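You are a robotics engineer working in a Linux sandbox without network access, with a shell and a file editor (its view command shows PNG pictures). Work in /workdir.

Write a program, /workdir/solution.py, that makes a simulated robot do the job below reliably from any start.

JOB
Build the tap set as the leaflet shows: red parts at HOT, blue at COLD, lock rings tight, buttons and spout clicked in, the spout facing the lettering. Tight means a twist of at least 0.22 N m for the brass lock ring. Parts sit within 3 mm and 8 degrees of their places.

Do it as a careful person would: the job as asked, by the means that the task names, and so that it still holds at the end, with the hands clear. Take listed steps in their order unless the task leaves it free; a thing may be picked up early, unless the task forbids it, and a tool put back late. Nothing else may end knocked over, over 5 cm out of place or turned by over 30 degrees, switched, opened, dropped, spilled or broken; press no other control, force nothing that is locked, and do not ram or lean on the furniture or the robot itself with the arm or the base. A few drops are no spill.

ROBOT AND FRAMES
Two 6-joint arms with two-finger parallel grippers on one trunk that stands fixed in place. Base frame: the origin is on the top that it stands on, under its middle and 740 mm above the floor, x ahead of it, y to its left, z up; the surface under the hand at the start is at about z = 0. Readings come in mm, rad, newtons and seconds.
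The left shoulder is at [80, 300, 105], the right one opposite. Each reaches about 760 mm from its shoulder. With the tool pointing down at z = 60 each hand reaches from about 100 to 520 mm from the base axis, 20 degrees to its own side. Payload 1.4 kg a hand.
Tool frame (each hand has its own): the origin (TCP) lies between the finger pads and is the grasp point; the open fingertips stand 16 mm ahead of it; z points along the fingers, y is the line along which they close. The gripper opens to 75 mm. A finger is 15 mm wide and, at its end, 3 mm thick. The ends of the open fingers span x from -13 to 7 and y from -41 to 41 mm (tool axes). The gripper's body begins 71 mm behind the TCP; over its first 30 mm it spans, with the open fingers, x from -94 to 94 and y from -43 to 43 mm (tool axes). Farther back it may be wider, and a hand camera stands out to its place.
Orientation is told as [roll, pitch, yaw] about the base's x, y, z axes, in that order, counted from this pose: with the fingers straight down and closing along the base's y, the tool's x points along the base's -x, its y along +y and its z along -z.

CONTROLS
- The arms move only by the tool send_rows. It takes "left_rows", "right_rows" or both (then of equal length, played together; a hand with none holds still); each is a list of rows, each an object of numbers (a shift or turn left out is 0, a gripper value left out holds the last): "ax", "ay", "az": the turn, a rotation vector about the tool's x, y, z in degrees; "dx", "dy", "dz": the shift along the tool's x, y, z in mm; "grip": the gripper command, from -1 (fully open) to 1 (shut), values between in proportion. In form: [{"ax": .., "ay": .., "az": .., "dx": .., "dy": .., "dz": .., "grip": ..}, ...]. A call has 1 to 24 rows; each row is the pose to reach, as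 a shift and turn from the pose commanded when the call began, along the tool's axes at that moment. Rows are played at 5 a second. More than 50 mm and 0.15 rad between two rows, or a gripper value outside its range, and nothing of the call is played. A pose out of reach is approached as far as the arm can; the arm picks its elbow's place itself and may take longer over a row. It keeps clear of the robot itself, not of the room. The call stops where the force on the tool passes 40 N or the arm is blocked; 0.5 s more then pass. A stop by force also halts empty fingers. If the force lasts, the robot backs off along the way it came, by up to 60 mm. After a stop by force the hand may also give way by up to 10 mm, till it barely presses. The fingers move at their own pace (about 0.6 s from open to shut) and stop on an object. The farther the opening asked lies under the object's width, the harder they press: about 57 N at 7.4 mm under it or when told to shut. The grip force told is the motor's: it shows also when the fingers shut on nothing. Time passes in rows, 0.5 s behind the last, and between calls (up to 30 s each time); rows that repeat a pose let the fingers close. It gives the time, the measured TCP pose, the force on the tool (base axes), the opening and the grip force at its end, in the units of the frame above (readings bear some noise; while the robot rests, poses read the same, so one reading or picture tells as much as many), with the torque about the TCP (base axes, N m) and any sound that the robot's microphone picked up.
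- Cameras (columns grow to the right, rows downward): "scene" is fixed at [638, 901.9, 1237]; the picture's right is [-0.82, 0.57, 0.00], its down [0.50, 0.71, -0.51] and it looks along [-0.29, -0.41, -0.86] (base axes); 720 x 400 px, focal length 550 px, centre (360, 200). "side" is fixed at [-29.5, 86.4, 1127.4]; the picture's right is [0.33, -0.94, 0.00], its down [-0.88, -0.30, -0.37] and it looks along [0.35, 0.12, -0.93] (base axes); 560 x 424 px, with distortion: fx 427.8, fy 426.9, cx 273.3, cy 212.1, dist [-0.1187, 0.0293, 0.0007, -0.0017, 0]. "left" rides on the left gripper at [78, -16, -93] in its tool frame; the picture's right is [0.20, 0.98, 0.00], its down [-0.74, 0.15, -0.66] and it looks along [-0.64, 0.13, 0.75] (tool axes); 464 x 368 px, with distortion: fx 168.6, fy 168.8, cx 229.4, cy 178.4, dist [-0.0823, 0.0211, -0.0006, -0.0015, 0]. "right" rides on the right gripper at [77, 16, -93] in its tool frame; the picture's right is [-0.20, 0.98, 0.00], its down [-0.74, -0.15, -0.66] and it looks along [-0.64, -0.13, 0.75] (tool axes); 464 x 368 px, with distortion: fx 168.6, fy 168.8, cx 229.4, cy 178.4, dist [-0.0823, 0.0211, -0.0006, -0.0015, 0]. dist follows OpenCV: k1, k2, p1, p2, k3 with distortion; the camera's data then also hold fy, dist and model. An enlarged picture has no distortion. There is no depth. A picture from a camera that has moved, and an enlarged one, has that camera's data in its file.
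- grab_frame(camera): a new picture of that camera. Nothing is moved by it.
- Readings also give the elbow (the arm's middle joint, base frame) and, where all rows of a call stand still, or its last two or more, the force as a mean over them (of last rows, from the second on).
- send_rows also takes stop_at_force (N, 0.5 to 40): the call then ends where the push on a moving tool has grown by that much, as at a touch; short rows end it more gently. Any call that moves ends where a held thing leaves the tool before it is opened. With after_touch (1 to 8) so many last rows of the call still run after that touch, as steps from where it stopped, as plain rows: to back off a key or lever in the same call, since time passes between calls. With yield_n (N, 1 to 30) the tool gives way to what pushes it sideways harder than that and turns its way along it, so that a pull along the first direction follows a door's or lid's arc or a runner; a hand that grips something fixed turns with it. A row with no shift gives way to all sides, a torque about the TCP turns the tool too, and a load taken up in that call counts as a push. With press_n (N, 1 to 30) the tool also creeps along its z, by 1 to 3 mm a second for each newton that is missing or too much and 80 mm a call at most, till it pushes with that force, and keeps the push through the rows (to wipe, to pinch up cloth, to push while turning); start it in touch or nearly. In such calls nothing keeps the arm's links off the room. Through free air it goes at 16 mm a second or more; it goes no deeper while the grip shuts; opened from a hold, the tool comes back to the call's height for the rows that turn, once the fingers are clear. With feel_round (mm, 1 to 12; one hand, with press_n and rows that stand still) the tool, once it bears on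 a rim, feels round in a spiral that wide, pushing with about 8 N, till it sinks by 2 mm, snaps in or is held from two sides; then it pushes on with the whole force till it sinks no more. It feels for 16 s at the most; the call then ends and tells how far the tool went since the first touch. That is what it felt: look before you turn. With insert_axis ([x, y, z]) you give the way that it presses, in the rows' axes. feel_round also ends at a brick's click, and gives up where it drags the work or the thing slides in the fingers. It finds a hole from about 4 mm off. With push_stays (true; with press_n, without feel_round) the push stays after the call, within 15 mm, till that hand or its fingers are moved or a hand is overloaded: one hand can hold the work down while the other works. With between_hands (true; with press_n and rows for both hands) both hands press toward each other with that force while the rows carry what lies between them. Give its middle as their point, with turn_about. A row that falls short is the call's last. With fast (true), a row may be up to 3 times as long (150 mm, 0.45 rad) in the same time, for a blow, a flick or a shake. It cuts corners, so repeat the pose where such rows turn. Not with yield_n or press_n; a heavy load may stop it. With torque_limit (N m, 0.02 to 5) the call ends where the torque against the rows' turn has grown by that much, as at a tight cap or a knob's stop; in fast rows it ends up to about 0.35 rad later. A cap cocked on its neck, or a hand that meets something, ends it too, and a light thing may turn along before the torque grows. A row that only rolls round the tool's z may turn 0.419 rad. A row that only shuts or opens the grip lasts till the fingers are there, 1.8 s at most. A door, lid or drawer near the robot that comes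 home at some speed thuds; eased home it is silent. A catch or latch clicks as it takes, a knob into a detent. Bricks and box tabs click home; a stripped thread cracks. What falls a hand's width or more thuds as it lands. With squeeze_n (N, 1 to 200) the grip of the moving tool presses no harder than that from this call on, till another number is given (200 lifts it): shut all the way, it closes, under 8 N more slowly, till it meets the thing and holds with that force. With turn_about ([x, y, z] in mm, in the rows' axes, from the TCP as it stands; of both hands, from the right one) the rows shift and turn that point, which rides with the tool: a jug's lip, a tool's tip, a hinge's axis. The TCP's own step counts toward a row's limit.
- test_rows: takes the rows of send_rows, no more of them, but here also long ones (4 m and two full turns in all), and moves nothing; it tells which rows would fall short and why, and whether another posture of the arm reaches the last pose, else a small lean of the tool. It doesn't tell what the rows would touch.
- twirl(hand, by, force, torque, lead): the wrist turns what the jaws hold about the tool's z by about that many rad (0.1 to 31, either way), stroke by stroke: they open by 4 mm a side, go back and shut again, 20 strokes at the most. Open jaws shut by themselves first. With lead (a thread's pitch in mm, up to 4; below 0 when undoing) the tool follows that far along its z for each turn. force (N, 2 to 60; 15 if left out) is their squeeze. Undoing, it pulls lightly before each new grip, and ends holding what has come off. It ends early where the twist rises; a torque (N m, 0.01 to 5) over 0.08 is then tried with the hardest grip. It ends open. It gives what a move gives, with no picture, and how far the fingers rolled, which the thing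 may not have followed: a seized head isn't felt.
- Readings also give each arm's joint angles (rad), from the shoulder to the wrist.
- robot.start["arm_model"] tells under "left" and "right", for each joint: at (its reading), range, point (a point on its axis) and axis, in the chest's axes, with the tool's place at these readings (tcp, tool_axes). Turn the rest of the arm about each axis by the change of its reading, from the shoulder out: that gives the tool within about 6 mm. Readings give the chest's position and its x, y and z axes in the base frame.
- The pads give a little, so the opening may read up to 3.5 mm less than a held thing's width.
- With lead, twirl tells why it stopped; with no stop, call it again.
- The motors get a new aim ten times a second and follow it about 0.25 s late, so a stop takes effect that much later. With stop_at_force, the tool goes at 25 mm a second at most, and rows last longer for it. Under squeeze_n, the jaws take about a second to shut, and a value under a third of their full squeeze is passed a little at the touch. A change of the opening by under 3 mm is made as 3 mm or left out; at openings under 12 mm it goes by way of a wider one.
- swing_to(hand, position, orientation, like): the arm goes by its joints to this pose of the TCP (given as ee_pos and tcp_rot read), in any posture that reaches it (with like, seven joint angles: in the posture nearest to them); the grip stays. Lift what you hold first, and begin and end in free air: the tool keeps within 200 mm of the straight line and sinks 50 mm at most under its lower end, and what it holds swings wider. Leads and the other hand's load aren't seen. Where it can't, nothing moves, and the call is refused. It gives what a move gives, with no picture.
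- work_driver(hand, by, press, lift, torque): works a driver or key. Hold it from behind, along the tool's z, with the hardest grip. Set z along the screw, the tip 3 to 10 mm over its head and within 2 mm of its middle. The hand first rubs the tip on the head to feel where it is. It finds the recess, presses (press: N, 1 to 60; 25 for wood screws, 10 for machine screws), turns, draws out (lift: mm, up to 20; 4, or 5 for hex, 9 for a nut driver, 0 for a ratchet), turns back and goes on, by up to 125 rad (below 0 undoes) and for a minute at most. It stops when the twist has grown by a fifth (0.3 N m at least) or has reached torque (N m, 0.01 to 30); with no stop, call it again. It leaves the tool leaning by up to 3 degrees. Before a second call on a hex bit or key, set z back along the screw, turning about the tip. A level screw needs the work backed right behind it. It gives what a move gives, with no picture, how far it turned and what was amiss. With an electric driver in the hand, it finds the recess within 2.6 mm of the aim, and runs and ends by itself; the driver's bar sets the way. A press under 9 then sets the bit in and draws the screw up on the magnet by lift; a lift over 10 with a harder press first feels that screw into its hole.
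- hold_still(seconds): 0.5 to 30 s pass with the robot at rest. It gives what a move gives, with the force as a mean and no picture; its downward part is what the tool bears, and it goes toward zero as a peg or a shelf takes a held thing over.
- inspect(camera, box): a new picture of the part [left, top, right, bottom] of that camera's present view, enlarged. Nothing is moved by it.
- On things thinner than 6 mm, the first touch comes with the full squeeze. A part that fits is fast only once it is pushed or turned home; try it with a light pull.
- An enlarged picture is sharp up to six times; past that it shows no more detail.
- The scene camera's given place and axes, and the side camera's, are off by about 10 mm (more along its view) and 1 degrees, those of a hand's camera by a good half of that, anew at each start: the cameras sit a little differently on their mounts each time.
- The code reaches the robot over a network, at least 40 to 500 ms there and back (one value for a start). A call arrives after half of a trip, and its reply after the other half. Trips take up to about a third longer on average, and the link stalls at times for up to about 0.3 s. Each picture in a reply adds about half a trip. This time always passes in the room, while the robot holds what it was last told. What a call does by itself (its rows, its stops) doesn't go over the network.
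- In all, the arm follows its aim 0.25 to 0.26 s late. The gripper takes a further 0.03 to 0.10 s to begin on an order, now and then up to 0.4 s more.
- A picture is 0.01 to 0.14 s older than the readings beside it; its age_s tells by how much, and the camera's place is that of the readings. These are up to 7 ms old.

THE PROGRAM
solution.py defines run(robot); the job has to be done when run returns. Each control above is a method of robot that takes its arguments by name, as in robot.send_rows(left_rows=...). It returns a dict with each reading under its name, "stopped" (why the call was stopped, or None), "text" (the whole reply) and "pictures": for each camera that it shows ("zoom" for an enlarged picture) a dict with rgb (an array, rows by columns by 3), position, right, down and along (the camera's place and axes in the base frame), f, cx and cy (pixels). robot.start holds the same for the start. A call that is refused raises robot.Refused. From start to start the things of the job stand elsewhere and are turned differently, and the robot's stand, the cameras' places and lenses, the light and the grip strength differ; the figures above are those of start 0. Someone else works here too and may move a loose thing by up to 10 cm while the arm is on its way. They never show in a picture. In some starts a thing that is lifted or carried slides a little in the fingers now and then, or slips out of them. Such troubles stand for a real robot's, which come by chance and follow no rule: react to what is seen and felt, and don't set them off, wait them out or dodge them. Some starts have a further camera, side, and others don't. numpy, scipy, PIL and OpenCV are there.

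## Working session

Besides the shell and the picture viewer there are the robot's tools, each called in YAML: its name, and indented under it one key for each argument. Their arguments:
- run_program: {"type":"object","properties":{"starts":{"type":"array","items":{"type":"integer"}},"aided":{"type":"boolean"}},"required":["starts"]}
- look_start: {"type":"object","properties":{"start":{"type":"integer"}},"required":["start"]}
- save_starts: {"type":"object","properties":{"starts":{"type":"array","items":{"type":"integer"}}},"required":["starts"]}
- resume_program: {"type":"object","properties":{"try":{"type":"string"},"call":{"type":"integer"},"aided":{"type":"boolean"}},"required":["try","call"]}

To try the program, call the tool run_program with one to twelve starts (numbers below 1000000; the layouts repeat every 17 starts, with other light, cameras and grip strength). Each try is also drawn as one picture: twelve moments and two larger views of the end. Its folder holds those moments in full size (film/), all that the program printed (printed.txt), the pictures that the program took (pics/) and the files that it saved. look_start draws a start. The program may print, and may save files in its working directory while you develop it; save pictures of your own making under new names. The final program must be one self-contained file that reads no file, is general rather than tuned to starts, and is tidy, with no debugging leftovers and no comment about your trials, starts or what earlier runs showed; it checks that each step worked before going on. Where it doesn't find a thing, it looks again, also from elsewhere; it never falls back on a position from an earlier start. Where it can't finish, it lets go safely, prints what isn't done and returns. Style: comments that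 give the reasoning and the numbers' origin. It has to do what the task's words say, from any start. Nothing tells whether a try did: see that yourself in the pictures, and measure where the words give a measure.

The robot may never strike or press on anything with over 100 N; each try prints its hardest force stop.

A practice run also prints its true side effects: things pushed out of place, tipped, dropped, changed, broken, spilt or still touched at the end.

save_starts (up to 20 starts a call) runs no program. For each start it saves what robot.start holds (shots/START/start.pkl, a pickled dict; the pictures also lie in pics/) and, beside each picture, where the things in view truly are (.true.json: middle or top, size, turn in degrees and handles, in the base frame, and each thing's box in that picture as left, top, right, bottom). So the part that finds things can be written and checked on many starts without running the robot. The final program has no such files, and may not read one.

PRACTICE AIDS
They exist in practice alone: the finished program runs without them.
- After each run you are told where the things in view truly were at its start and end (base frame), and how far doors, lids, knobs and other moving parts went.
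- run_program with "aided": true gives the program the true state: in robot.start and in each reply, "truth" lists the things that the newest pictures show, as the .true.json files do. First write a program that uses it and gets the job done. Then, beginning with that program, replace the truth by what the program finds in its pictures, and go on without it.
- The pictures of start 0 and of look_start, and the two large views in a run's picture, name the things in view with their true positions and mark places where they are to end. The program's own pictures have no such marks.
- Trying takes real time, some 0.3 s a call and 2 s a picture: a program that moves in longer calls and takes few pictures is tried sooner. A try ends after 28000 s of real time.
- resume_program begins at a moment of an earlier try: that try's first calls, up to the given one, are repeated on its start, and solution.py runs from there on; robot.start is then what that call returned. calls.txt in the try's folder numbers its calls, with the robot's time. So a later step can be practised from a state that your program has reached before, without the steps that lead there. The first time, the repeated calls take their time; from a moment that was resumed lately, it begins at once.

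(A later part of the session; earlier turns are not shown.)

```bash
cd /workdir && cat src/b_shapes.py src/b_things.py
```

```text
# ----------------------------------------------------------------------------------------------
# Shapes
# ----------------------------------------------------------------------------------------------

TABLE, CREAM, WOOD, BRASS, GOLD, CHROME, RED, BLUE, DARK = range(9)


class Shape:
    """A surface of quadrilaterals, made of skins. A skin is a stack of rings of corners, each ring
    counterclockwise seen from the next, with the material of each band between two rings."""

    def __init__(self, *skins):
        self.skins = skins
        quads, materials, ends, sides = [], [], [], []
        for rings, paint in skins:
            after = np.roll(rings, -1, axis=1)
            index = sum(map(len, quads)) + np.arange(rings[1:, :, 0].size).reshape(len(rings) - 1, -1)
            quads.append(np.stack([rings[:-1], after[:-1], after[1:], rings[1:]], axis=2).reshape(-1, 4, 3))
            materials.append(np.repeat(np.broadcast_to(paint, len(index)), index.shape[1]))
            ends += [np.stack(pair, axis=2).reshape(-1, 2, 3) for pair in ((rings[1:-1], after[1:-1]), (rings[:-1], rings[1:]))]
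            sides += [np.stack(pair, axis=2).reshape(-1, 2) for pair in ((index[:-1], index[1:]), (np.roll(index, 1, axis=1), index))]
        self.quads, self.materials, self.ends, self.sides = map(np.concatenate, (quads, materials, ends, sides))
        across = np.cross(self.quads[:, 2] - self.quads[:, 0], self.quads[:, 3] - self.quads[:, 1])
        self.areas, self.normals, self.middles = norm(across, axis=1) / 2, unit(across), self.quads.mean(axis=1)
        one, other = self.sides.T
        self.sharp = (angle(self.normals[one], self.normals[other]) > 28) | (self.materials[one] != self.materials[other])
        self.sharp &= (self.materials[one] != DARK) | (self.materials[other] != DARK)      # these creases do not show
        corners = self.quads.reshape(-1, 3)
        self.low, self.high = corners.min(axis=0), corners.max(axis=0)
        self.middle, self.radius = (self.low + self.high) / 2, norm(self.high - self.low) / 2

    def __add__(self, other):
        return Shape(*self.skins, *other.skins)

    def moved(self, T):
        order = 1 if np.linalg.det(T) > 0 else -1
        return Shape(*((carry(T, rings[:, ::order]), paint) for rings, paint in self.skins))

    def facing(self, eye):
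        return np.sum((eye - self.middles) * self.normals, axis=1) > 0

    def hides(self, eye, points):
        """Which points lie behind the surface, seen from the eye."""
        hidden = np.zeros(len(points), bool)
        rays = points - eye
        rays = rays - 0.6 * unit(rays)      # a point must not be hidden by the face that it lies on
        near = norm(np.cross(unit(rays), self.middle - eye), axis=1) < self.radius
        quads = self.quads[self.facing(eye)] - eye
        if near.any() and len(quads):
            # A ray meets a face where it is a sum of the rays to its corners with no negative share.
            walls = np.cross(np.roll(quads, -1, axis=1), quads)
            within = np.all(walls.astype(np.float32) @ rays[near].T.astype(np.float32) >= 0, axis=1)
            normals = self.normals[self.facing(eye)]
            behind = normals @ rays[near].T < np.sum(normals * quads.mean(axis=1), axis=1)[:, None]
            hidden[near] = np.any(within & behind, axis=0)
        return hidden

    def edges(self, eye, spacing):
        """Marks on the outline and the creases in sight: the number of the edge and the place along it."""
        front = self.facing(eye)[self.sides]
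        chosen = np.flatnonzero((front[:, 0] != front[:, 1]) | (front[:, 0] & self.sharp))
        a, b = np.moveaxis(self.ends[chosen], 1, 0)
        lengths = norm(np.cross(b - a, unit(a - eye)), axis=1)
        total = np.cumsum(lengths)
        places = np.arange(spacing / 2, total[-1], spacing)
        k = np.searchsorted(total, places)
        numbers, along = chosen[k], 1 - (total[k] - places) / lengths[k]
        seen = ~self.hides(eye, self.marks(numbers, along)[0])
        return numbers[seen], along[seen]

    def marks(self, numbers, along):
        a, b = np.moveaxis(self.ends[numbers], 1, 0)
        return a + (b - a) * along[:, None], unit(b - a)

    def scatter(self, count):
        """Points spread evenly over the surface, with the number of the face that each lies on."""
        total = np.cumsum(self.areas)
        faces = np.searchsorted(total, (np.arange(count) + 0.5) * total[-1] / count)
        u, v = (np.arange(count)[:, None] * [0.7549, 0.5698] % 1).T[..., None]      # an even 2-D sequence
        a, b, c, d = np.moveaxis(self.quads[faces], 1, 0)
        return (a + (b - a) * u) * (1 - v) + (d + (c - d) * u) * v, faces


def lathe(outline, paint, corners=40):
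    """A turned body, from its (radius, height) outline drawn upward on the outside."""
    a = np.arange(corners) * 2 * np.pi / corners
    r, z = np.array(outline, float).T[..., None]
    return Shape((np.stack([r * np.cos(a), r * np.sin(a), z + 0 * a], axis=-1), paint))


def prism(sections, paint):
    """A body with flat sides, from its (x from, x to, y from, y to, z) sections, closed at both ends."""
    rings = [[(x0, y0, z), (x1, y0, z), (x1, y1, z), (x0, y1, z)] for x0, x1, y0, y1, z in sections]
    caps = [np.tile(np.mean(ring, axis=0), (4, 1)) for ring in (rings[0], rings[-1])]
    return Shape((np.array([caps[0], *rings, caps[1]], float), paint))


def block(x0, x1, y0, y1, z0, z1, paint):
    return prism([(x0, x1, y0, y1, z0), (x0, x1, y0, y1, z1)], paint)
# The finger's sections from its root to its tip, for the finger on the +y side with its pad at y = 0.
FINGER = [(-72, 9, 3.2, 29, -66), (-62, 7.8, 2.5, 22.6, -55), (-25.8, 7.4, -0.4, 6.3, -15.2), (-7.1, 7.7, -0.4, 1.75, 9.7),
          (-4, 5.5, -0.4, 1.7, 11.7)]
TIP = 14.0      # the fingers touch a table this far ahead of the TCP, a little beyond what is seen of them
MIRROR = np.diag([1.0, -1.0, 1.0, 1.0])
BODY = block(-92, 12, -43, 43, -130, -68, DARK)
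CAMERA = block(55, 96, -35, 35, -125, -74, DARK)
WRIST = block(-90, 2, -45, 45, -215, -130, DARK)


@functools.lru_cache(64)
def fingers(opening, sections=5):
    finger = prism(FINGER[-sections:], DARK).moved(shift(y=opening / 2))
    return finger + finger.moved(MIRROR)


def hand_parts(hand, opening):
    return [(fingers(round(opening, 1)), hand), (BODY, hand)]


# The deck's frame: the origin on its top at the middle seat, x away from the lettering, y toward HOT.
DECK_HEIGHT, SEAT_HEIGHT, SEAT_PITCH = 56.3, 13.0, 100.0
SEAT = lathe([(9.5, 0), (13.55, 0), (13.55, SEAT_HEIGHT), (9.5, SEAT_HEIGHT), (9.5, 0)], BRASS)
DECK = (block(-58.1, 49.5, -159.8, 159.8, -17.4, 0, CREAM) + block(-58.1, 49.5, -159.8, -142, -DECK_HEIGHT, -17.4, CREAM)
        + block(-58.1, 49.5, 142, 159.8, -DECK_HEIGHT, -17.4, CREAM)
        + SEAT.moved(shift(y=-SEAT_PITCH)) + SEAT + SEAT.moved(shift(y=SEAT_PITCH)))


def valve_shape(colour):
    body = [(0, 0), (8.1, 0), (8.9, 0.8), (8.9, 7.9), (8.9, 22), (12.5, 22), (12.5, 25), (7, 25), (7, 31.9), (5, 34), (5, 44), (0, 44)]
    return (lathe(body, [colour] * 3 + [BRASS] * 4 + [colour] * 2 + [BRASS] * 2, 32)
            + prism([(-3.5, 3.5, -3.5, 3.5, 44), (-3.5, 3.5, -3.5, 3.5, 63.8), (-2.6, 2.6, -2.6, 2.6, 66.3)], BRASS)
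            + lathe([(2.6, 66.3), (2.6, 75.2), (1.8, 76), (0, 76)], BRASS, 16))


def handle_shape():
    shape = lathe([(5, 0), (10.1, 0), (10.1, 4), (13.8, 6), (16.6, 11), (16.7, 15.5), (14.8, 21), (9, 22), (6, 22)], GOLD, 32)
    shape += Shape((np.array([[(-k, -k, z), (k, -k, z), (k, k, z), (-k, k, z)] for k, z in ((6, 22), (3.75, 22), (3.75, 0))], float), GOLD))
    arm = lathe([(3.9, 13), (5.6, 24), (4.5, 27), (0, 28.3)], CHROME, 16).moved(shift(z=13.5) @ turn('y', 90))
    return sum((arm.moved(turn('z', a)) for a in (0, 90, 180, 270)), shape)


SPOUT_RISE, SPOUT_BEND, SPOUT_ARC = 81.7, 39.5, 148.3


def along_spout(degrees):
    """The frame on the spout's tube this far round its bend, with z along the tube."""
    return shift(x=-SPOUT_BEND, z=SPOUT_RISE) @ turn('y', -np.asarray(degrees, float)) @ shift(x=SPOUT_BEND)


def spout_shape():
    foot = lathe([(0, 0), (7.7, 0), (8.9, 1.2), (8.9, 21), (16.3, 21), (16.3, 23), (10.5, 27), (10.5, SPOUT_RISE)], [BRASS] * 3 + [CHROME] * 4, 24)
    bend = Shape((carry(along_spout(np.linspace(0, SPOUT_ARC, 15)), carry(turn('z', np.arange(24) * 15), [(10.5, 0, 0)])[:, 0]), CHROME))
    return foot + bend + lathe([(10.5, 0), (12, 0), (12, 14.3), (0, 14.3)], GOLD, 24).moved(along_spout(SPOUT_ARC))


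def across(z, turns=36):
    """Pinches across a part's axis at this height: frames whose y is the line along which fingers close."""
    return shift(z=z) @ turn('z', np.arange(turns) * 360 / turns)


class Kind:
    """A kind of thing. Its frame has the origin in the middle of its underside, and z up as it is fitted.

    period: the turn about z after which it looks the same, 0 for a round one.
    pinches: where it can be taken, as (frames, width, cost).
    rests: the ways in which it lies still on a table, as (turn about x, turn about y).
    over, home: its height above the deck while it is aimed, and once it is fitted.
    """

    def __init__(self, name, shape, period, pinches=(), rests=((0, 0),), over=0.0, home=0.0):
        self.name, self.shape, self.period, self.pinches, self.over, self.home = name, shape, period, pinches, over, home
        self.rests = [self.grounded(turn('x', x) @ turn('y', y) @ shift(*-shape.middle)) for x, y in rests]
        self.turns = turn('z', np.arange(0, 360, period if 0 < period < 360 else 10))

    def grounded(self, pose):
        """This pose, raised or lowered till the thing touches the table."""
        return shift(z=-carry(pose, self.shape.quads)[..., 2].min()) @ pose

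    def grips(self):
        """The tool's poses (in the part's frame) that take it at a pinch and touch it nowhere else,
        with their widths and costs. The tips reach 2 to 11 mm past the pinch; a deep bite is safer."""
        pitch, bite = np.array(list(itertools.product(np.arange(-180, 180, 7.5), (2, 5, 8, 11)))).T
        points, found = cloud(self.shape, self.shape.radius / 12), []
        heights, backs, outsides = np.array([(z, x, y) for x, _, _, y, z in FINGER]).T
        for frames, width, cost in self.pinches:
            for frame in frames:
                tools = frame @ turn('y', -pitch) @ DOWN @ shift(z=bite - TIP)
                x, y, z = np.moveaxis(carry(inv(tools), points), -1, 0)
                beside = (np.abs(y) > width / 2 + 1) & (np.abs(y) < opening_for(width) / 2 + np.interp(z, heights, outsides) + 2)
                fouled = beside & (z < TIP + 1) & (x < 10) & (x > np.interp(z, heights, backs) - 2) | (z < heights[0] + 6)
                free = ~fouled.any(axis=1)
                found.append((tools[free], np.full(free.sum(), width), cost + 2.5 * (11 - bite[free])))
        return tuple(map(np.concatenate, zip(*found)))


def opening_for(width):
    return min(round(width + 16), 75)


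# The valve's top pin ends 68 mm above the deck, so parts that go over it are aimed from a little higher.
RED_VALVE, BLUE_VALVE = (Kind(name + ' valve', valve_shape(colour), 90, [(across(56, 4), 7, 0)], over=24, home=-8.3)
                         for name, colour in (('red', RED), ('blue', BLUE)))
RING = Kind('lock ring', lathe([(14, 0), (17.8, 0), (18, 15), (17, 16), (7.6, 16), (7.6, 13), (14, 13)], BRASS), 0,
            [(across(9), 36, 0)], over=76, home=9.2)
BELL = Kind('bell cover', lathe([(20, 0), (27, 0), (27, 2.9), (22.4, 5.9), (22.5, 22), (20.8, 27.5), (18.7, 32.5), (13.6, 36.8),
                                 (5.5, 38), (5.5, 36)], CHROME), 0, [(across(17), 45, 0)], over=76)
HANDLE = Kind('cross handle', handle_shape(), 90, [(across(14.5, 4), 56.6, 0)], over=76, home=38)
RED_BUTTON, BLUE_BUTTON = (Kind(name + ' button', lathe([(0, 0), (8.5, 0), (8.5, 11), (7.2, 12.5), (0, 12.5)], colour, 32), 0,
                                [(across(8), 17, 0)], over=76, home=60) for name, colour in (('red', RED), ('blue', BLUE)))
COLLAR = Kind('collar', lathe([(14.05, 0), (27, 0), (27, 8.9), (18.9, 14), (14.05, 14), (14.05, 0)], GOLD), 0, [(across(6.5), 54, 0)], over=36)
SPOUT = Kind('spout', spout_shape(), 360,
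             [(across(z, 24), 21, 0) for z in (55, 75)] + [(along_spout(a) @ across(0, 24), 21, a / 10) for a in range(15, 140, 20)],
             rests=((93, 0), (-93, 0)), over=26, home=-8)
BLOCK = Kind('block', block(-35, 35, -100, 100, 0, 26, WOOD), 180)
LEAFLET = Kind('leaflet', prism([(-210, 210, -96.5, 96, 0), (-210, 210, 90, 96.5, 265)], CREAM), 360)


class Thing:
    def __init__(self, kind, pose):
        self.kind, self.shape, self.pose, self.fitted = kind, kind.shape, pose, False

    @property
    def middle(self):
        return carry(self.pose, self.shape.middle)
```

```bash
cd /workdir && cat src/c_fit.py src/d_colour.py src/e_room.py src/f_calib.py
```

```text
# ----------------------------------------------------------------------------------------------
# Fitting a shape to the edges in pictures
# ----------------------------------------------------------------------------------------------

def slopes(view):
    """The picture's change along its columns and rows, in lightness and two colour channels."""
    if not hasattr(view, 'slopes'):
        lab = cv2.cvtColor(view.rgb.astype(np.float32) / 255, cv2.COLOR_RGB2Lab)
        lab = cv2.GaussianBlur(lab, (0, 0), 0.9)
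        view.slopes = [cv2.Sobel(lab, cv2.CV_32F, dx, 1 - dx, ksize=3) / 8 for dx in (1, 0)]
        view.grain = np.median(norm(view.slopes[0][::3, ::3], axis=-1))
    return view.slopes


def sample(image, pixels):
    flat = pixels.reshape(-1, 1, 2).astype(np.float32)
    parts = [cv2.remap(image, flat[k:k + 30000], None, cv2.INTER_LINEAR) for k in range(0, len(flat), 30000)]
    return np.concatenate(parts).reshape(pixels.shape[:-1] + image.shape[2:])


def contrast(view, pixels, normals):
    """From 0 to 1: how clearly an edge with this normal runs through these pixels (None: through each)."""
    gx, gy = (g if pixels is None else sample(g, pixels) for g in slopes(view))
    nx, ny = normals[..., :1], normals[..., 1:]
    across, along = (np.sqrt(np.einsum('...i,...i', g, g)) for g in (gx * nx + gy * ny, gy * nx - gx * ny))
    clear = np.maximum(across - along - 1.5 * view.grain, 0)
    return clear / (clear + 2.0), across      # 2 Lab units a pixel: a weak but plain edge


def in_sight(view, points, others):
    """Which points lie in the picture and behind none of the others, given as (shape, pose)."""
    seen = view.inside(view.project(points))
    for shape, pose in others:
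        back = inv(pose)
        seen[seen] = ~shape.hides(carry(back, view.eye), carry(back, points[seen]))
    return seen


def edge_normals(view, points, tangents):
    pixels = view.project(points)
    t = unit(view.project(points + 0.1 * tangents) - pixels)
    return pixels, np.stack([-t[..., 1], t[..., 0]], axis=-1)


class Marks:
    """A shape's edges as one view should show them, and the picture's edges near each of them."""

    def __init__(self, shape, pose, view, reach, others=()):
        self.view = view
        spacing = max(2.5 / view.scale(carry(pose, shape.middle)), shape.radius / 45)
        numbers, along = shape.edges(carry(inv(pose), view.eye), spacing)
        seen = in_sight(view, carry(pose, shape.marks(numbers, along)[0]), others)
        self.numbers, self.along, self.spacing = numbers[seen], along[seen], spacing
        self.points, tangents = shape.marks(self.numbers, self.along)
        world = carry(pose, self.points)
        self.pixels, self.normals = edge_normals(view, world, tangents @ pose[:3, :3].T)
        self.scale = view.focal[0] / ((world - view.eye) @ view.pose[:3, 2])      # pixels a millimetre
        self.spread = np.hypot(reach * self.scale, 0.6)[:, None]
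        self.offsets = self.strength = np.zeros((0, 1))
        if seen.any():
            span = min(3 * self.spread.max(), 40.0)
            steps = np.arange(-span, span, 0.7)
            clear, slope = contrast(view, self.pixels[:, None] + steps[:, None] * self.normals[:, None], self.normals[:, None])
            a, b, c = slope[:, :-2], slope[:, 1:-1], slope[:, 2:]
            self.offsets = steps[1:-1] + 0.7 * np.clip((a - c) / np.minimum(2 * (a - 2 * b + c), -1e-6), -0.5, 0.5)
            self.strength = np.where((b > a) & (b >= c), clear[:, 1:-1], 0)

    def moves(self, pose, points=None):
        """How far each mark crosses its edge, in pixels, when the shape takes this pose."""
        world = carry(pose, self.points if points is None else points)
        return np.sum((self.view.project(world) - self.pixels) * self.normals, axis=-1)

    def match(self, moves):
        """For each mark the mean offset of the edges near it, and from 0 to 1 how sure that match is."""
        weights = self.strength * np.exp(-0.5 * ((self.offsets - moves[:, None]) / self.spread) ** 2)
        total = weights.sum(axis=1)
        return (weights * self.offsets).sum(axis=1) / (total + 1e-9), total / (total + 0.15)

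    @property
    def weights(self):
        # Marks within some 3 mm share their errors: 0.1 mm of the shape and 0.4 pixels of the picture.
        return min(self.spacing / 3, 1) / ((0.1 * self.scale) ** 2 + 0.4 ** 2)


class Fit:
    """The pose in which a shape's edges lie on those of the pictures, near a guess.

    slack gives the guess's errors (3 mm and 3 degrees along the shape's own axes, or a 6 x 6 matrix of
    their inverse covariance); reaches the distances in mm over which edges are matched, pass by pass.
    """

    def __init__(self, shape, guess, views, slack, reaches=(1.5, 0.8, 0.4, 0.2), others=(), past_hand=True):
        prior = np.diag(1 / np.square(slack)) if np.ndim(slack) == 1 else slack
        nudges = np.array([step(v) for v in 0.05 * np.eye(6)])
        self.pose = guess
        for reach in reaches:
            self.marks = [Marks(shape, self.pose, view, reach, [*others, *view.own() * past_hand]) for view in views]
            jacobians = [m.moves(self.pose @ nudges).T / 0.05 for m in self.marks]
            x, back = np.zeros(6), gap(self.pose, guess)
            for _ in range(6):
                self.information, pull, hits = np.zeros((6, 6)), prior @ back, []
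                for m, J in zip(self.marks, jacobians):
                    offsets, sure = m.match(J @ x)
                    weighted = J.T * sure * m.weights
                    self.information += weighted @ J
                    pull += weighted @ offsets
                    hits.append(sure)
                x = np.linalg.solve(self.information + prior, pull)
            self.pose = self.pose @ step(x)
        hits = np.concatenate(hits)
        self.count, self.quality = len(hits), hits.sum() / (len(hits) + 5)
        self.errors = np.sqrt(np.diag(inv(self.information + prior)))


def edge_scores(shape, pose, offsets, view, tolerance, others=()):
    """For each shift of the pose (mm, base axes): the mean contrast within a tolerance (mm) of its edges."""
    scale = view.scale(carry(pose, shape.middle))
    points, tangents = shape.marks(*shape.edges(carry(inv(pose), view.eye), max(3 / scale, shape.radius / 20)))
    seen = in_sight(view, carry(pose, points), others)
    points = carry(pose, points[seen])
    normals = edge_normals(view, points, tangents[seen] @ pose[:3, :3].T)[1]
    sectors = np.round(heading(normals) / 22.5).astype(int) % 8
    pixels = view.project(points + offsets[:, None])
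    column, row = np.moveaxis(np.clip(np.round(pixels), 0, view.size - 1).astype(int), -1, 0)
    values = edge_maps(view, int(min(tolerance * scale, 12)))[sectors, row, column] * view.inside(pixels)
    return values.sum(axis=1) / (len(points) + 5)


def best_fit(shape, guesses, offsets, view, slack, tolerance=0.8, others=(), tries=2):
    """The best of the fits that begin where the guesses, shifted by the offsets, meet the most edges."""
    found = []
    for guess in guesses:
        scores = edge_scores(shape, guess, offsets, view, tolerance, [*others, *view.own()])
        found.append((scores.max(), shift(*offsets[scores.argmax()]) @ guess))
    reaches = tolerance * np.array([1.6, 1.0, 0.6])
    starts = sorted(found, key=lambda pair: -pair[0])[:tries]
    return max((Fit(shape, pose, [view], slack, (*reaches, 0.3, 0.2), others) for _, pose in starts), key=lambda fit: fit.quality)


def edge_maps(view, radius):
    """For eight directions of an edge, the best contrast within this many pixels."""
    maps = view.__dict__.setdefault('edge_maps', {})
    if 0 not in maps:
        normals = turn('z', np.arange(8) * 22.5)[:, :2, 0].astype(np.float32)
        maps[0] = np.array([contrast(view, None, normal)[0] for normal in normals])
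    if radius not in maps:
        disc = cv2.getStructuringElement(cv2.MORPH_ELLIPSE, (2 * radius + 1,) * 2)
        maps[radius] = np.array([cv2.dilate(m, disc) for m in maps[0]])
    return maps[radius]


def grid(*spans):
    """All combinations of the values from -extent to extent, for each (extent, spacing)."""
    return np.array(list(itertools.product(*(np.arange(-(e // s), e // s + 1) * s for e, s in spans))), float)
# ----------------------------------------------------------------------------------------------
# Colours
# ----------------------------------------------------------------------------------------------

def tints(view):
    """Warmth (red against blue) and greenness of each pixel, as logarithms, so shade has no effect."""
    if not hasattr(view, 'tints'):
        r, g, b = np.moveaxis(np.log(cv2.GaussianBlur(view.rgb.astype(np.float32), (0, 0), 0.8) + 8), -1, 0)
        view.tints = np.stack([r - b, g - (r + b) / 2], axis=-1)
    return view.tints


def blobs(view, mask, z):
    """The patches of a mask: their middles (base frame) if they lie at height z, and their widths in mm."""
    count, labels, stats, middles = cv2.connectedComponentsWithStats(mask.astype(np.uint8))
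    keep = (stats[:, cv2.CC_STAT_AREA] >= 6) & (np.arange(count) > 0)
    if not keep.any():
        return np.zeros((0, 3)), np.zeros(0)
    places = view.at_height(middles[keep], z)
    depth = (places - view.eye) @ view.pose[:3, 2]
    # Toward the picture's rim a pixel covers less of a thing than at its centre.
    areas = stats[keep, cv2.CC_STAT_AREA] * (depth / view.focal[0]) ** 2 * depth / norm(places - view.eye, axis=1)
    return places, np.sqrt(areas * 4 / np.pi)
# ----------------------------------------------------------------------------------------------
# Room to move
# ----------------------------------------------------------------------------------------------

@functools.lru_cache(64)
def cloud(shape, spacing):
    return shape.scatter(int(shape.areas.sum() / spacing ** 2))[0]


@functools.lru_cache(64)
def hand_cloud(opening):
    """Points on the hand, densest at the fingertips, which come nearest to things."""
    corners = prism([*FINGER[:-1], (*FINGER[-2][:4], TIP)], DARK).skins[0][0][1:-1]
    rails = [np.linspace(a, b, n).reshape(-1, 3) for a, b, n in zip(corners[:-1], corners[1:], (2, 6, 7, 2))]
    tip = np.linspace(corners[-2:, :2].reshape(-1, 3), corners[-2:, :1:-1].reshape(-1, 3), 2).reshape(-1, 3)
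    finger = np.vstack([*rails, tip, corners.mean(axis=1)]) + [0, opening / 2, 0]
    # The bulky parts count 4 mm larger than they are, since they are farther from what the camera measures.
    bulk = [shape.middle + (shape.high - shape.low + 8) / 2 * grid((1, 0.5), (1, 0.5), (1, 1)) for shape in (BODY, CAMERA, WRIST)]
    return np.vstack([finger, finger * [1, -1, 1], *bulk])


class Heights:
    """The height of whatever stands at each place, for keeping clear of it."""

    CELL, CORNER, SIZE = 2.0, np.array([-300.0, -1100.0]), (650, 1100)

    def __init__(self, things):
        self.maps = {0: np.zeros(self.SIZE, np.float32)}
        for shape, pose in things:
            points = carry(pose, cloud(shape, 1.2 if shape.radius < 200 else 2.5))
            np.maximum.at(self.maps[0], self.cells(points), points[:, 2].astype(np.float32))

    def cells(self, points):
        index = np.clip(((points[..., :2] - self.CORNER) / self.CELL).astype(int), 0, np.subtract(self.SIZE, 1))
        return index[..., 0], index[..., 1]

    def at(self, points, margin):
        """The greatest height within this margin of each point."""
        if margin not in self.maps:
            disc = cv2.getStructuringElement(cv2.MORPH_ELLIPSE, (2 * int(margin / self.CELL) + 1,) * 2)
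            self.maps[margin] = cv2.dilate(self.maps[0], disc)
        return self.maps[margin][self.cells(points)]

    def clearance(self, poses, points, margin):
        """For each pose, how far the lowest of the points stays over what is within the margin."""
        placed = carry(poses, points)
        return np.min(placed[..., 2] - self.at(placed, margin), axis=-1)

    def shows(self, eyes, points):
        """Whether nothing stands between each eye and each point."""
        ways = unit(eyes[..., None, :] - points)
        return np.all([self.at(p, 2) <= p[..., 2] + 2 for p in (points + ways * d for d in (8, 16, 28, 42, 60, 80, 110, 150))], axis=0)


def plan_route(arm, goal, heights, points):
    """True poses from where the arm is to the goal that keep these points (tool axes) well clear."""
    a, b = arm.joints(arm.pose), arm.joints(goal)
    folded = arm.joints(arm.around(0, 200, 270, 35))
    # Two waypoints: each end drawn some way toward a high, folded posture, and a little at random.
    draws = np.random.default_rng(0).random((160, 2, 8))
    draws[0] = [0, 0.5, 0.5, 0.5, 0.5, 0.5, 0.5, 0.5]
    ends = np.array([a, b])
    vias = ends + draws[..., :1] * (folded - ends) * [0, 1, 1, 1, 0.7, 0] + (draws[..., 2:] - 0.5) * [20, 30, 30, 30, 0, 0] * draws[..., 1:2]
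    knots = np.concatenate([np.tile(a, (len(vias), 1, 1)), np.clip(vias, *(arm.limits + [8, -8]).T), np.tile(b, (len(vias), 1, 1))], axis=1)
    knots[0, 1:3] = a, b
    shares = np.r_[0:1:5j, 1.1:1.9:9j, 2:3:5j]
    blend = np.maximum(1 - np.abs(shares[:, None] - np.arange(4)), 0)
    poses = arm.chain(blend @ knots)[0]
    lengths = norm(np.diff(carry(poses, [(0, 0, 0), (0, 0, -150)]), axis=1), axis=-1).mean(axis=-1)
    # The arm trails and cuts corners by up to 20 mm, and a part not yet seen may stand 76 mm high.
    placed = carry(poses, points)
    lack = sum(weight * np.maximum(level + 10 - placed[..., 2], 0).max(axis=-1)
               for weight, level in ((1.0, heights.at(placed, 6)), (0.15, heights.at(placed, 24)), (0.03, 76.0)))
    costs = np.sum(lengths * (1 + (lack[:, 1:] + lack[:, :-1]) / 2), axis=1)
    best = arm.chain(knots[np.argmin(costs)])[0]
    return np.concatenate([arm.joint_way(A, B) for A, B in zip(best[:-1], best[1:])])
# ----------------------------------------------------------------------------------------------
# Calibration
# ----------------------------------------------------------------------------------------------

# Likely sizes of an arm's errors, in the order of Arm.set_errors: the camera's (from the robot's
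# description), the motors' zeros (the wrist's are the largest), and the joints' give.
LIKELY_ERRORS = np.array([4, 4, 7, 0.6, 0.6, 0.6, 0.7, 0.4, 0.4, 3, 3, 3, 0.15, 0.15, 0.5, 0.7, 30, 30, 10, 0.7, 1.0])


def box_round(view, points, rim=12):
    """The smallest box of the picture's proportions that holds those of the points that are in view."""
    pixels = view.project(points)
    pixels = pixels[view.inside(pixels, -20)]
    if not len(pixels):
        raise Trouble('the place to look at is out of view')
    low, high = pixels.min(axis=0) - rim, pixels.max(axis=0) + rim
    half = view.size / 2 * np.clip(np.max((high - low) / view.size), 1 / 6, 0.95)      # sharp up to six times
    middle = np.clip((low + high) / 2, half, view.size - half)
    return np.r_[middle - half, middle + half]


class Calibration:
    """Finds the arms' errors and the deck's place from sightings of the fingertips and of the deck."""

    def __init__(self, arms):
        self.arms, self.deck, self.fingers, self.sightings = arms, None, {}, []

    def see_fingers(self, arm):
        tips = fingers(round(arm.opening, 1), 4)
        view = arm.zoom(box_round(arm.lens(), carry(arm.pose, cloud(fingers(round(arm.opening, 1), 3), 3.0)), 25))
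        offsets = grid((16, 2), (16, 2), (28, 4)) @ view.pose[:3, :3].T      # four times the likely error
        found = offsets[np.argmax(edge_scores(tips, view.hand, offsets, view, 1.2))]
        fit = Fit(tips, shift(*found) @ view.hand, [view], [4, 4, 4, 0.7, 0.7, 0.7], past_hand=False)
        if fit.quality < 0.55:
            return False
        self.fingers[arm] = inv(view.pose) @ fit.pose
        self.solve()
        return True

    def add(self, view, fit):
        # Besides the fit's own error, the joints' play moves the deck by some 0.4 mm and 0.15 degrees.
        spread = inv(fit.information + 0.01 * np.eye(6)) * 4 + np.diag([0.4, 0.4, 0.4, 0.15, 0.15, 0.12]) ** 2
        self.sightings.append((view.arm, view.read, inv(view.pose) @ fit.pose, np.linalg.cholesky(inv(spread)).T))
        if self.deck is None:
            self.deck = shift(*fit.pose[:2, 3], DECK_HEIGHT) @ turn('z', heading(fit.pose[:, 0]))
        self.solve()

    def solve(self):
        def misfit(x):
            deck = shift(x[0], x[1], DECK_HEIGHT) @ turn('z', x[2])
            parts = []
            for arm, errors in zip(self.arms, x[3:].reshape(2, -1)):
                arm.set_errors(errors)
                # However the motors are off, the fingertips start within some millimetres of their reading.
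                parts += [errors / LIKELY_ERRORS, gap(arm.first, arm.true_pose(arm.first))[:3] / 5]
                if arm in self.fingers:
                    parts.append(gap(arm.mount @ self.fingers[arm], np.eye(4)) / [0.3, 0.3, 0.3, 0.4, 0.4, 0.4])
                own = [s[1:] for s in self.sightings if s[0] is arm]
                if own:
                    reads, seen, weights = map(np.array, zip(*own))
                    parts.append((weights @ gap(arm.true_pose(reads) @ arm.mount @ seen, deck)[..., None]).ravel())
            return np.concatenate(parts)

        place = np.zeros(3) if self.deck is None else np.r_[self.deck[:2, 3], heading(self.deck[:, 0])]
        self.result = least_squares(misfit, np.concatenate([place, *(arm.errors for arm in self.arms)]), loss='soft_l1', f_scale=2.0)
        x = self.result.x
        misfit(x)
        if self.sightings:
            self.deck = shift(x[0], x[1], DECK_HEIGHT) @ turn('z', x[2])
```

```bash
cd /workdir && cat src/g_bench.py src/h_find.py
```

```text
# ----------------------------------------------------------------------------------------------
# What is known of the table, and the choice of grips
# ----------------------------------------------------------------------------------------------

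POLE = lathe([(0, 0), (55, 0), (55, 20), (35, 20), (35, 700), (0, 700)], DARK).moved(shift(x=10))
FOOT = block(-45, 45, -102, 102, 0, 20, DARK) + lathe([(0, 20), (45, 20), (45, 130), (0, 130)], DARK)
PARKED_ARM = block(-130, 270, -60, 60, 0, 480, DARK)
HOVER, LIFT = 45.0, 35.0      # mm: where a part is looked at before the grip, and how far it is raised after it


def parked(arm):
    return arm.around(0, 190, 260, 30)


def raised(arm, tools):
    """The poses after lifting: straight up, and also back where the arm is at full stretch."""
    up = shift(z=LIFT) @ tools
    return np.where((arm.room(up) > 3)[..., None, None], up, up @ shift(z=-30))


class Bench:
    def __init__(self, robot):
        self.link = Link(robot)
        self.arms = [Arm(self.link, name) for name in ('left', 'right')]
        self.main = self.deck = None      # the arm nearer to the deck fits all parts; the other passes it the far ones
        self.things = []
        self.random = np.random.default_rng(0)

    def standing(self, without=None):
        """All that stands on the table, as (shape, pose)."""
        loads = [arm.load for arm in self.arms]
        found = [(POLE, np.eye(4))] + [(FOOT, shift(*arm.base[:2])) for arm in self.arms]
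        found += [(thing.shape, thing.pose) for thing in self.things if thing is not without and thing not in loads]
        return found + [(DECK, self.deck)] * (self.deck is not None)

    def heights(self, arm, without=None):
        """What this arm has to keep clear of; that includes the other arm, parked."""
        other = self.arms[arm is self.arms[0]]
        return Heights(self.standing(without) + [(PARKED_ARM, shift(*other.base[:2]))])

    def pose_costs(self, arm, tools, openings, heights, backs=(0,)):
        """A cost for each pose of the tool, about in degrees of lean; infinite where it cannot be taken.
        Each must also be free when drawn back along the fingers by the given distances."""
        costs = angle(tools[:, :3, 2], -UP)
        openings = np.broadcast_to(openings, len(tools))
        for back in backs:
            left = np.flatnonzero(np.isfinite(costs))
            if len(left):
                room = arm.room(tools[left] @ shift(z=-back))
                costs[left] += np.where(room > 3, np.maximum(15 - room, 0) / len(backs), np.inf)
        for back, opening in itertools.product(backs, np.unique(openings)):
            left = np.flatnonzero(np.isfinite(costs) & (openings == opening))
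            for part in np.array_split(left, len(left) // 1000 + 1):
                points = carry(tools[part] @ shift(z=-back), hand_cloud(opening))
                lack = [np.max(heights.at(points, margin) - points[..., 2], axis=-1) for margin in (2, 6, 14)]
                costs[part] += np.where(lack[0] < -0.8, 3 * np.clip(lack[1] + 2.5, 0, 10) + np.clip(lack[2], 0, 10), np.inf)
        left = np.flatnonzero(np.isfinite(costs))
        if len(left):
            costs[left] += 0.15 * np.abs(arm.joints(tools[left])[:, 5])      # the wrist rolled no more than needed
        return costs

    def grip_costs(self, arm, thing):
        """The cost of each of a thing's grips, where the thing is now."""
        grips, widths, costs = thing.kind.grips
        tools = thing.pose @ grips
        costs = np.where(tools[:, 2, 2] < -0.5, costs, np.inf)
        left = np.flatnonzero(np.isfinite(costs))
        openings = np.array([opening_for(width) for width in widths[left]])
        costs[left] += self.pose_costs(arm, tools[left], openings, self.heights(arm, thing), (0, HOVER / 2, HOVER))
        left = np.flatnonzero(np.isfinite(costs))
        if len(left):
            costs[left] += np.where(arm.room(raised(arm, tools[left])) > 3, 0, np.inf)
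        return costs

    def seat_costs(self, kind, y, grips, opening, heights):
        """For each grip and each turn of the part on its seat, the cost of fitting it."""
        frames = self.deck @ shift(y=y) @ kind.turns
        tools = (frames @ grips[:, None]).reshape(-1, 4, 4)
        costs = self.pose_costs(self.main, shift(z=kind.home) @ tools, opening, heights, (0, 25))
        left = np.flatnonzero(np.isfinite(costs))
        if len(left):
            room = self.main.room(shift(z=kind.over) @ tools[left])
            costs[left] += np.where(room > 3, np.maximum(10 - room, 0), np.inf)
        return costs.reshape(len(grips), -1)

    def direct_grip(self, thing, y):
        """The number of the best grip with which the main arm can both take a part and fit it, or None."""
        costs = self.grip_costs(self.main, thing)
        grips, widths, _ = thing.kind.grips
        order = np.argsort(costs)[:np.isfinite(costs).sum()]
        heights, best = self.heights(self.main, thing), (np.inf, None)
        for first in range(0, len(order), 40):
            chosen = order[first:first + 40]
            if costs[chosen[0]] > best[0] - 10:
                break
            totals = costs[chosen] + 0.7 * self.seat_costs(thing.kind, y, grips[chosen], opening_for(widths.max()), heights).min(axis=1)
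            if totals.min() < best[0]:
                best = totals.min(), chosen[totals.argmin()]
        return best[1]

    def awkwardness(self, kind, poses):
        """How badly a part would lie for the main arm. Best is upright and 330 mm from its base; a part on
        its side should point its underside away, since the fingers lean that way to turn it upright."""
        away = carry(poses, kind.shape.middle[None])[:, 0, :2] - self.main.base[:2]
        tilt = angle(poses[:, :3, 2], UP)
        askew = np.abs(wrap(heading(-poses[:, :3, 2]) - heading(away))) * np.sin(np.radians(tilt))
        return 3 * tilt + 0.4 * np.abs(norm(away, axis=-1) - 330) + 0.6 * askew

    def resting_place(self, arm, thing, grips, costs):
        """The best of many free places on the table at which the arm can set a part down with one of these
        grips: its cost, the number of the grip and the part's pose."""
        kind, count, heights = thing.kind, 12000, self.heights(arm, thing)
        middle = (self.main.base[1] if arm is self.main else 0.0) * 0.7
        places = shift(self.random.uniform(130, 480, count), self.random.uniform(-330, 330, count) + middle)
        poses = places @ turn('z', self.random.uniform(0, 360, count)) @ np.array(kind.rests)[self.random.integers(len(kind.rests), size=count)]
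        chosen = self.random.integers(len(grips), size=count)
        outline = carry(poses, cloud(kind.shape, kind.shape.radius / 3))
        free = np.flatnonzero((heights.at(outline, 24).max(axis=-1) == 0) & ((poses @ grips[chosen])[:, 2, 2] < -0.5))
        if not len(free):
            return np.inf, None, None
        poses, chosen, outline = poses[free], chosen[free], outline[free]
        opening = opening_for(kind.grips[1].max())
        totals = costs[chosen] + self.pose_costs(arm, poses @ grips[chosen], opening, heights, (0, HOVER)) + self.awkwardness(kind, poses)
        totals += np.where(arm.room(shift(z=LIFT) @ poses @ grips[chosen]) > 3, 0, np.inf)
        totals += 0.6 * np.minimum(heights.at(outline, 60).max(axis=-1), 60)      # room for the next grip
        return totals.min(), chosen[totals.argmin()], poses[totals.argmin()]

    def better_place(self, thing):
        """A move that leaves a part lying better for the main arm: the arm, the grip's number and the pose."""
        best = (np.inf,)
        for arm in self.arms:
            costs = self.grip_costs(arm, thing)
            order = np.argsort(costs)[:min(np.isfinite(costs).sum(), 400)]
            if len(order):
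                cost, number, pose = self.resting_place(arm, thing, thing.kind.grips[0][order], costs[order])
                if cost < best[0]:
                    best = cost, arm, order[number], pose
        if not np.isfinite(best[0]):
            raise Trouble('neither hand can take the %s where it lies' % thing.kind.name)
        return best[1:]
# ----------------------------------------------------------------------------------------------
# Finding things
# ----------------------------------------------------------------------------------------------

class Finder(Bench):

    def travel(self, arm, goal):
        """Take the hand, with its load, to a pose; the other arm gets out of the way first."""
        other = self.arms[arm is self.arms[0]]
        if norm(gap(other.pose, parked(other))[:3]) > 30:
            self.route(other, parked(other))
        self.route(arm, goal)

    def route(self, arm, goal):
        points = hand_cloud(round(arm.opening))[::3]
        if arm.load:
            points = np.vstack([points, carry(arm.held, cloud(arm.load.shape, arm.load.shape.radius / 4))])
        arm.follow(plan_route(arm, goal, self.heights(arm), points), 3)

    def update(self, thing, seen):
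        thing.pose = thing.kind.grounded(seen)

    def note(self, *values): pass

    def log(self, *values): pass
```

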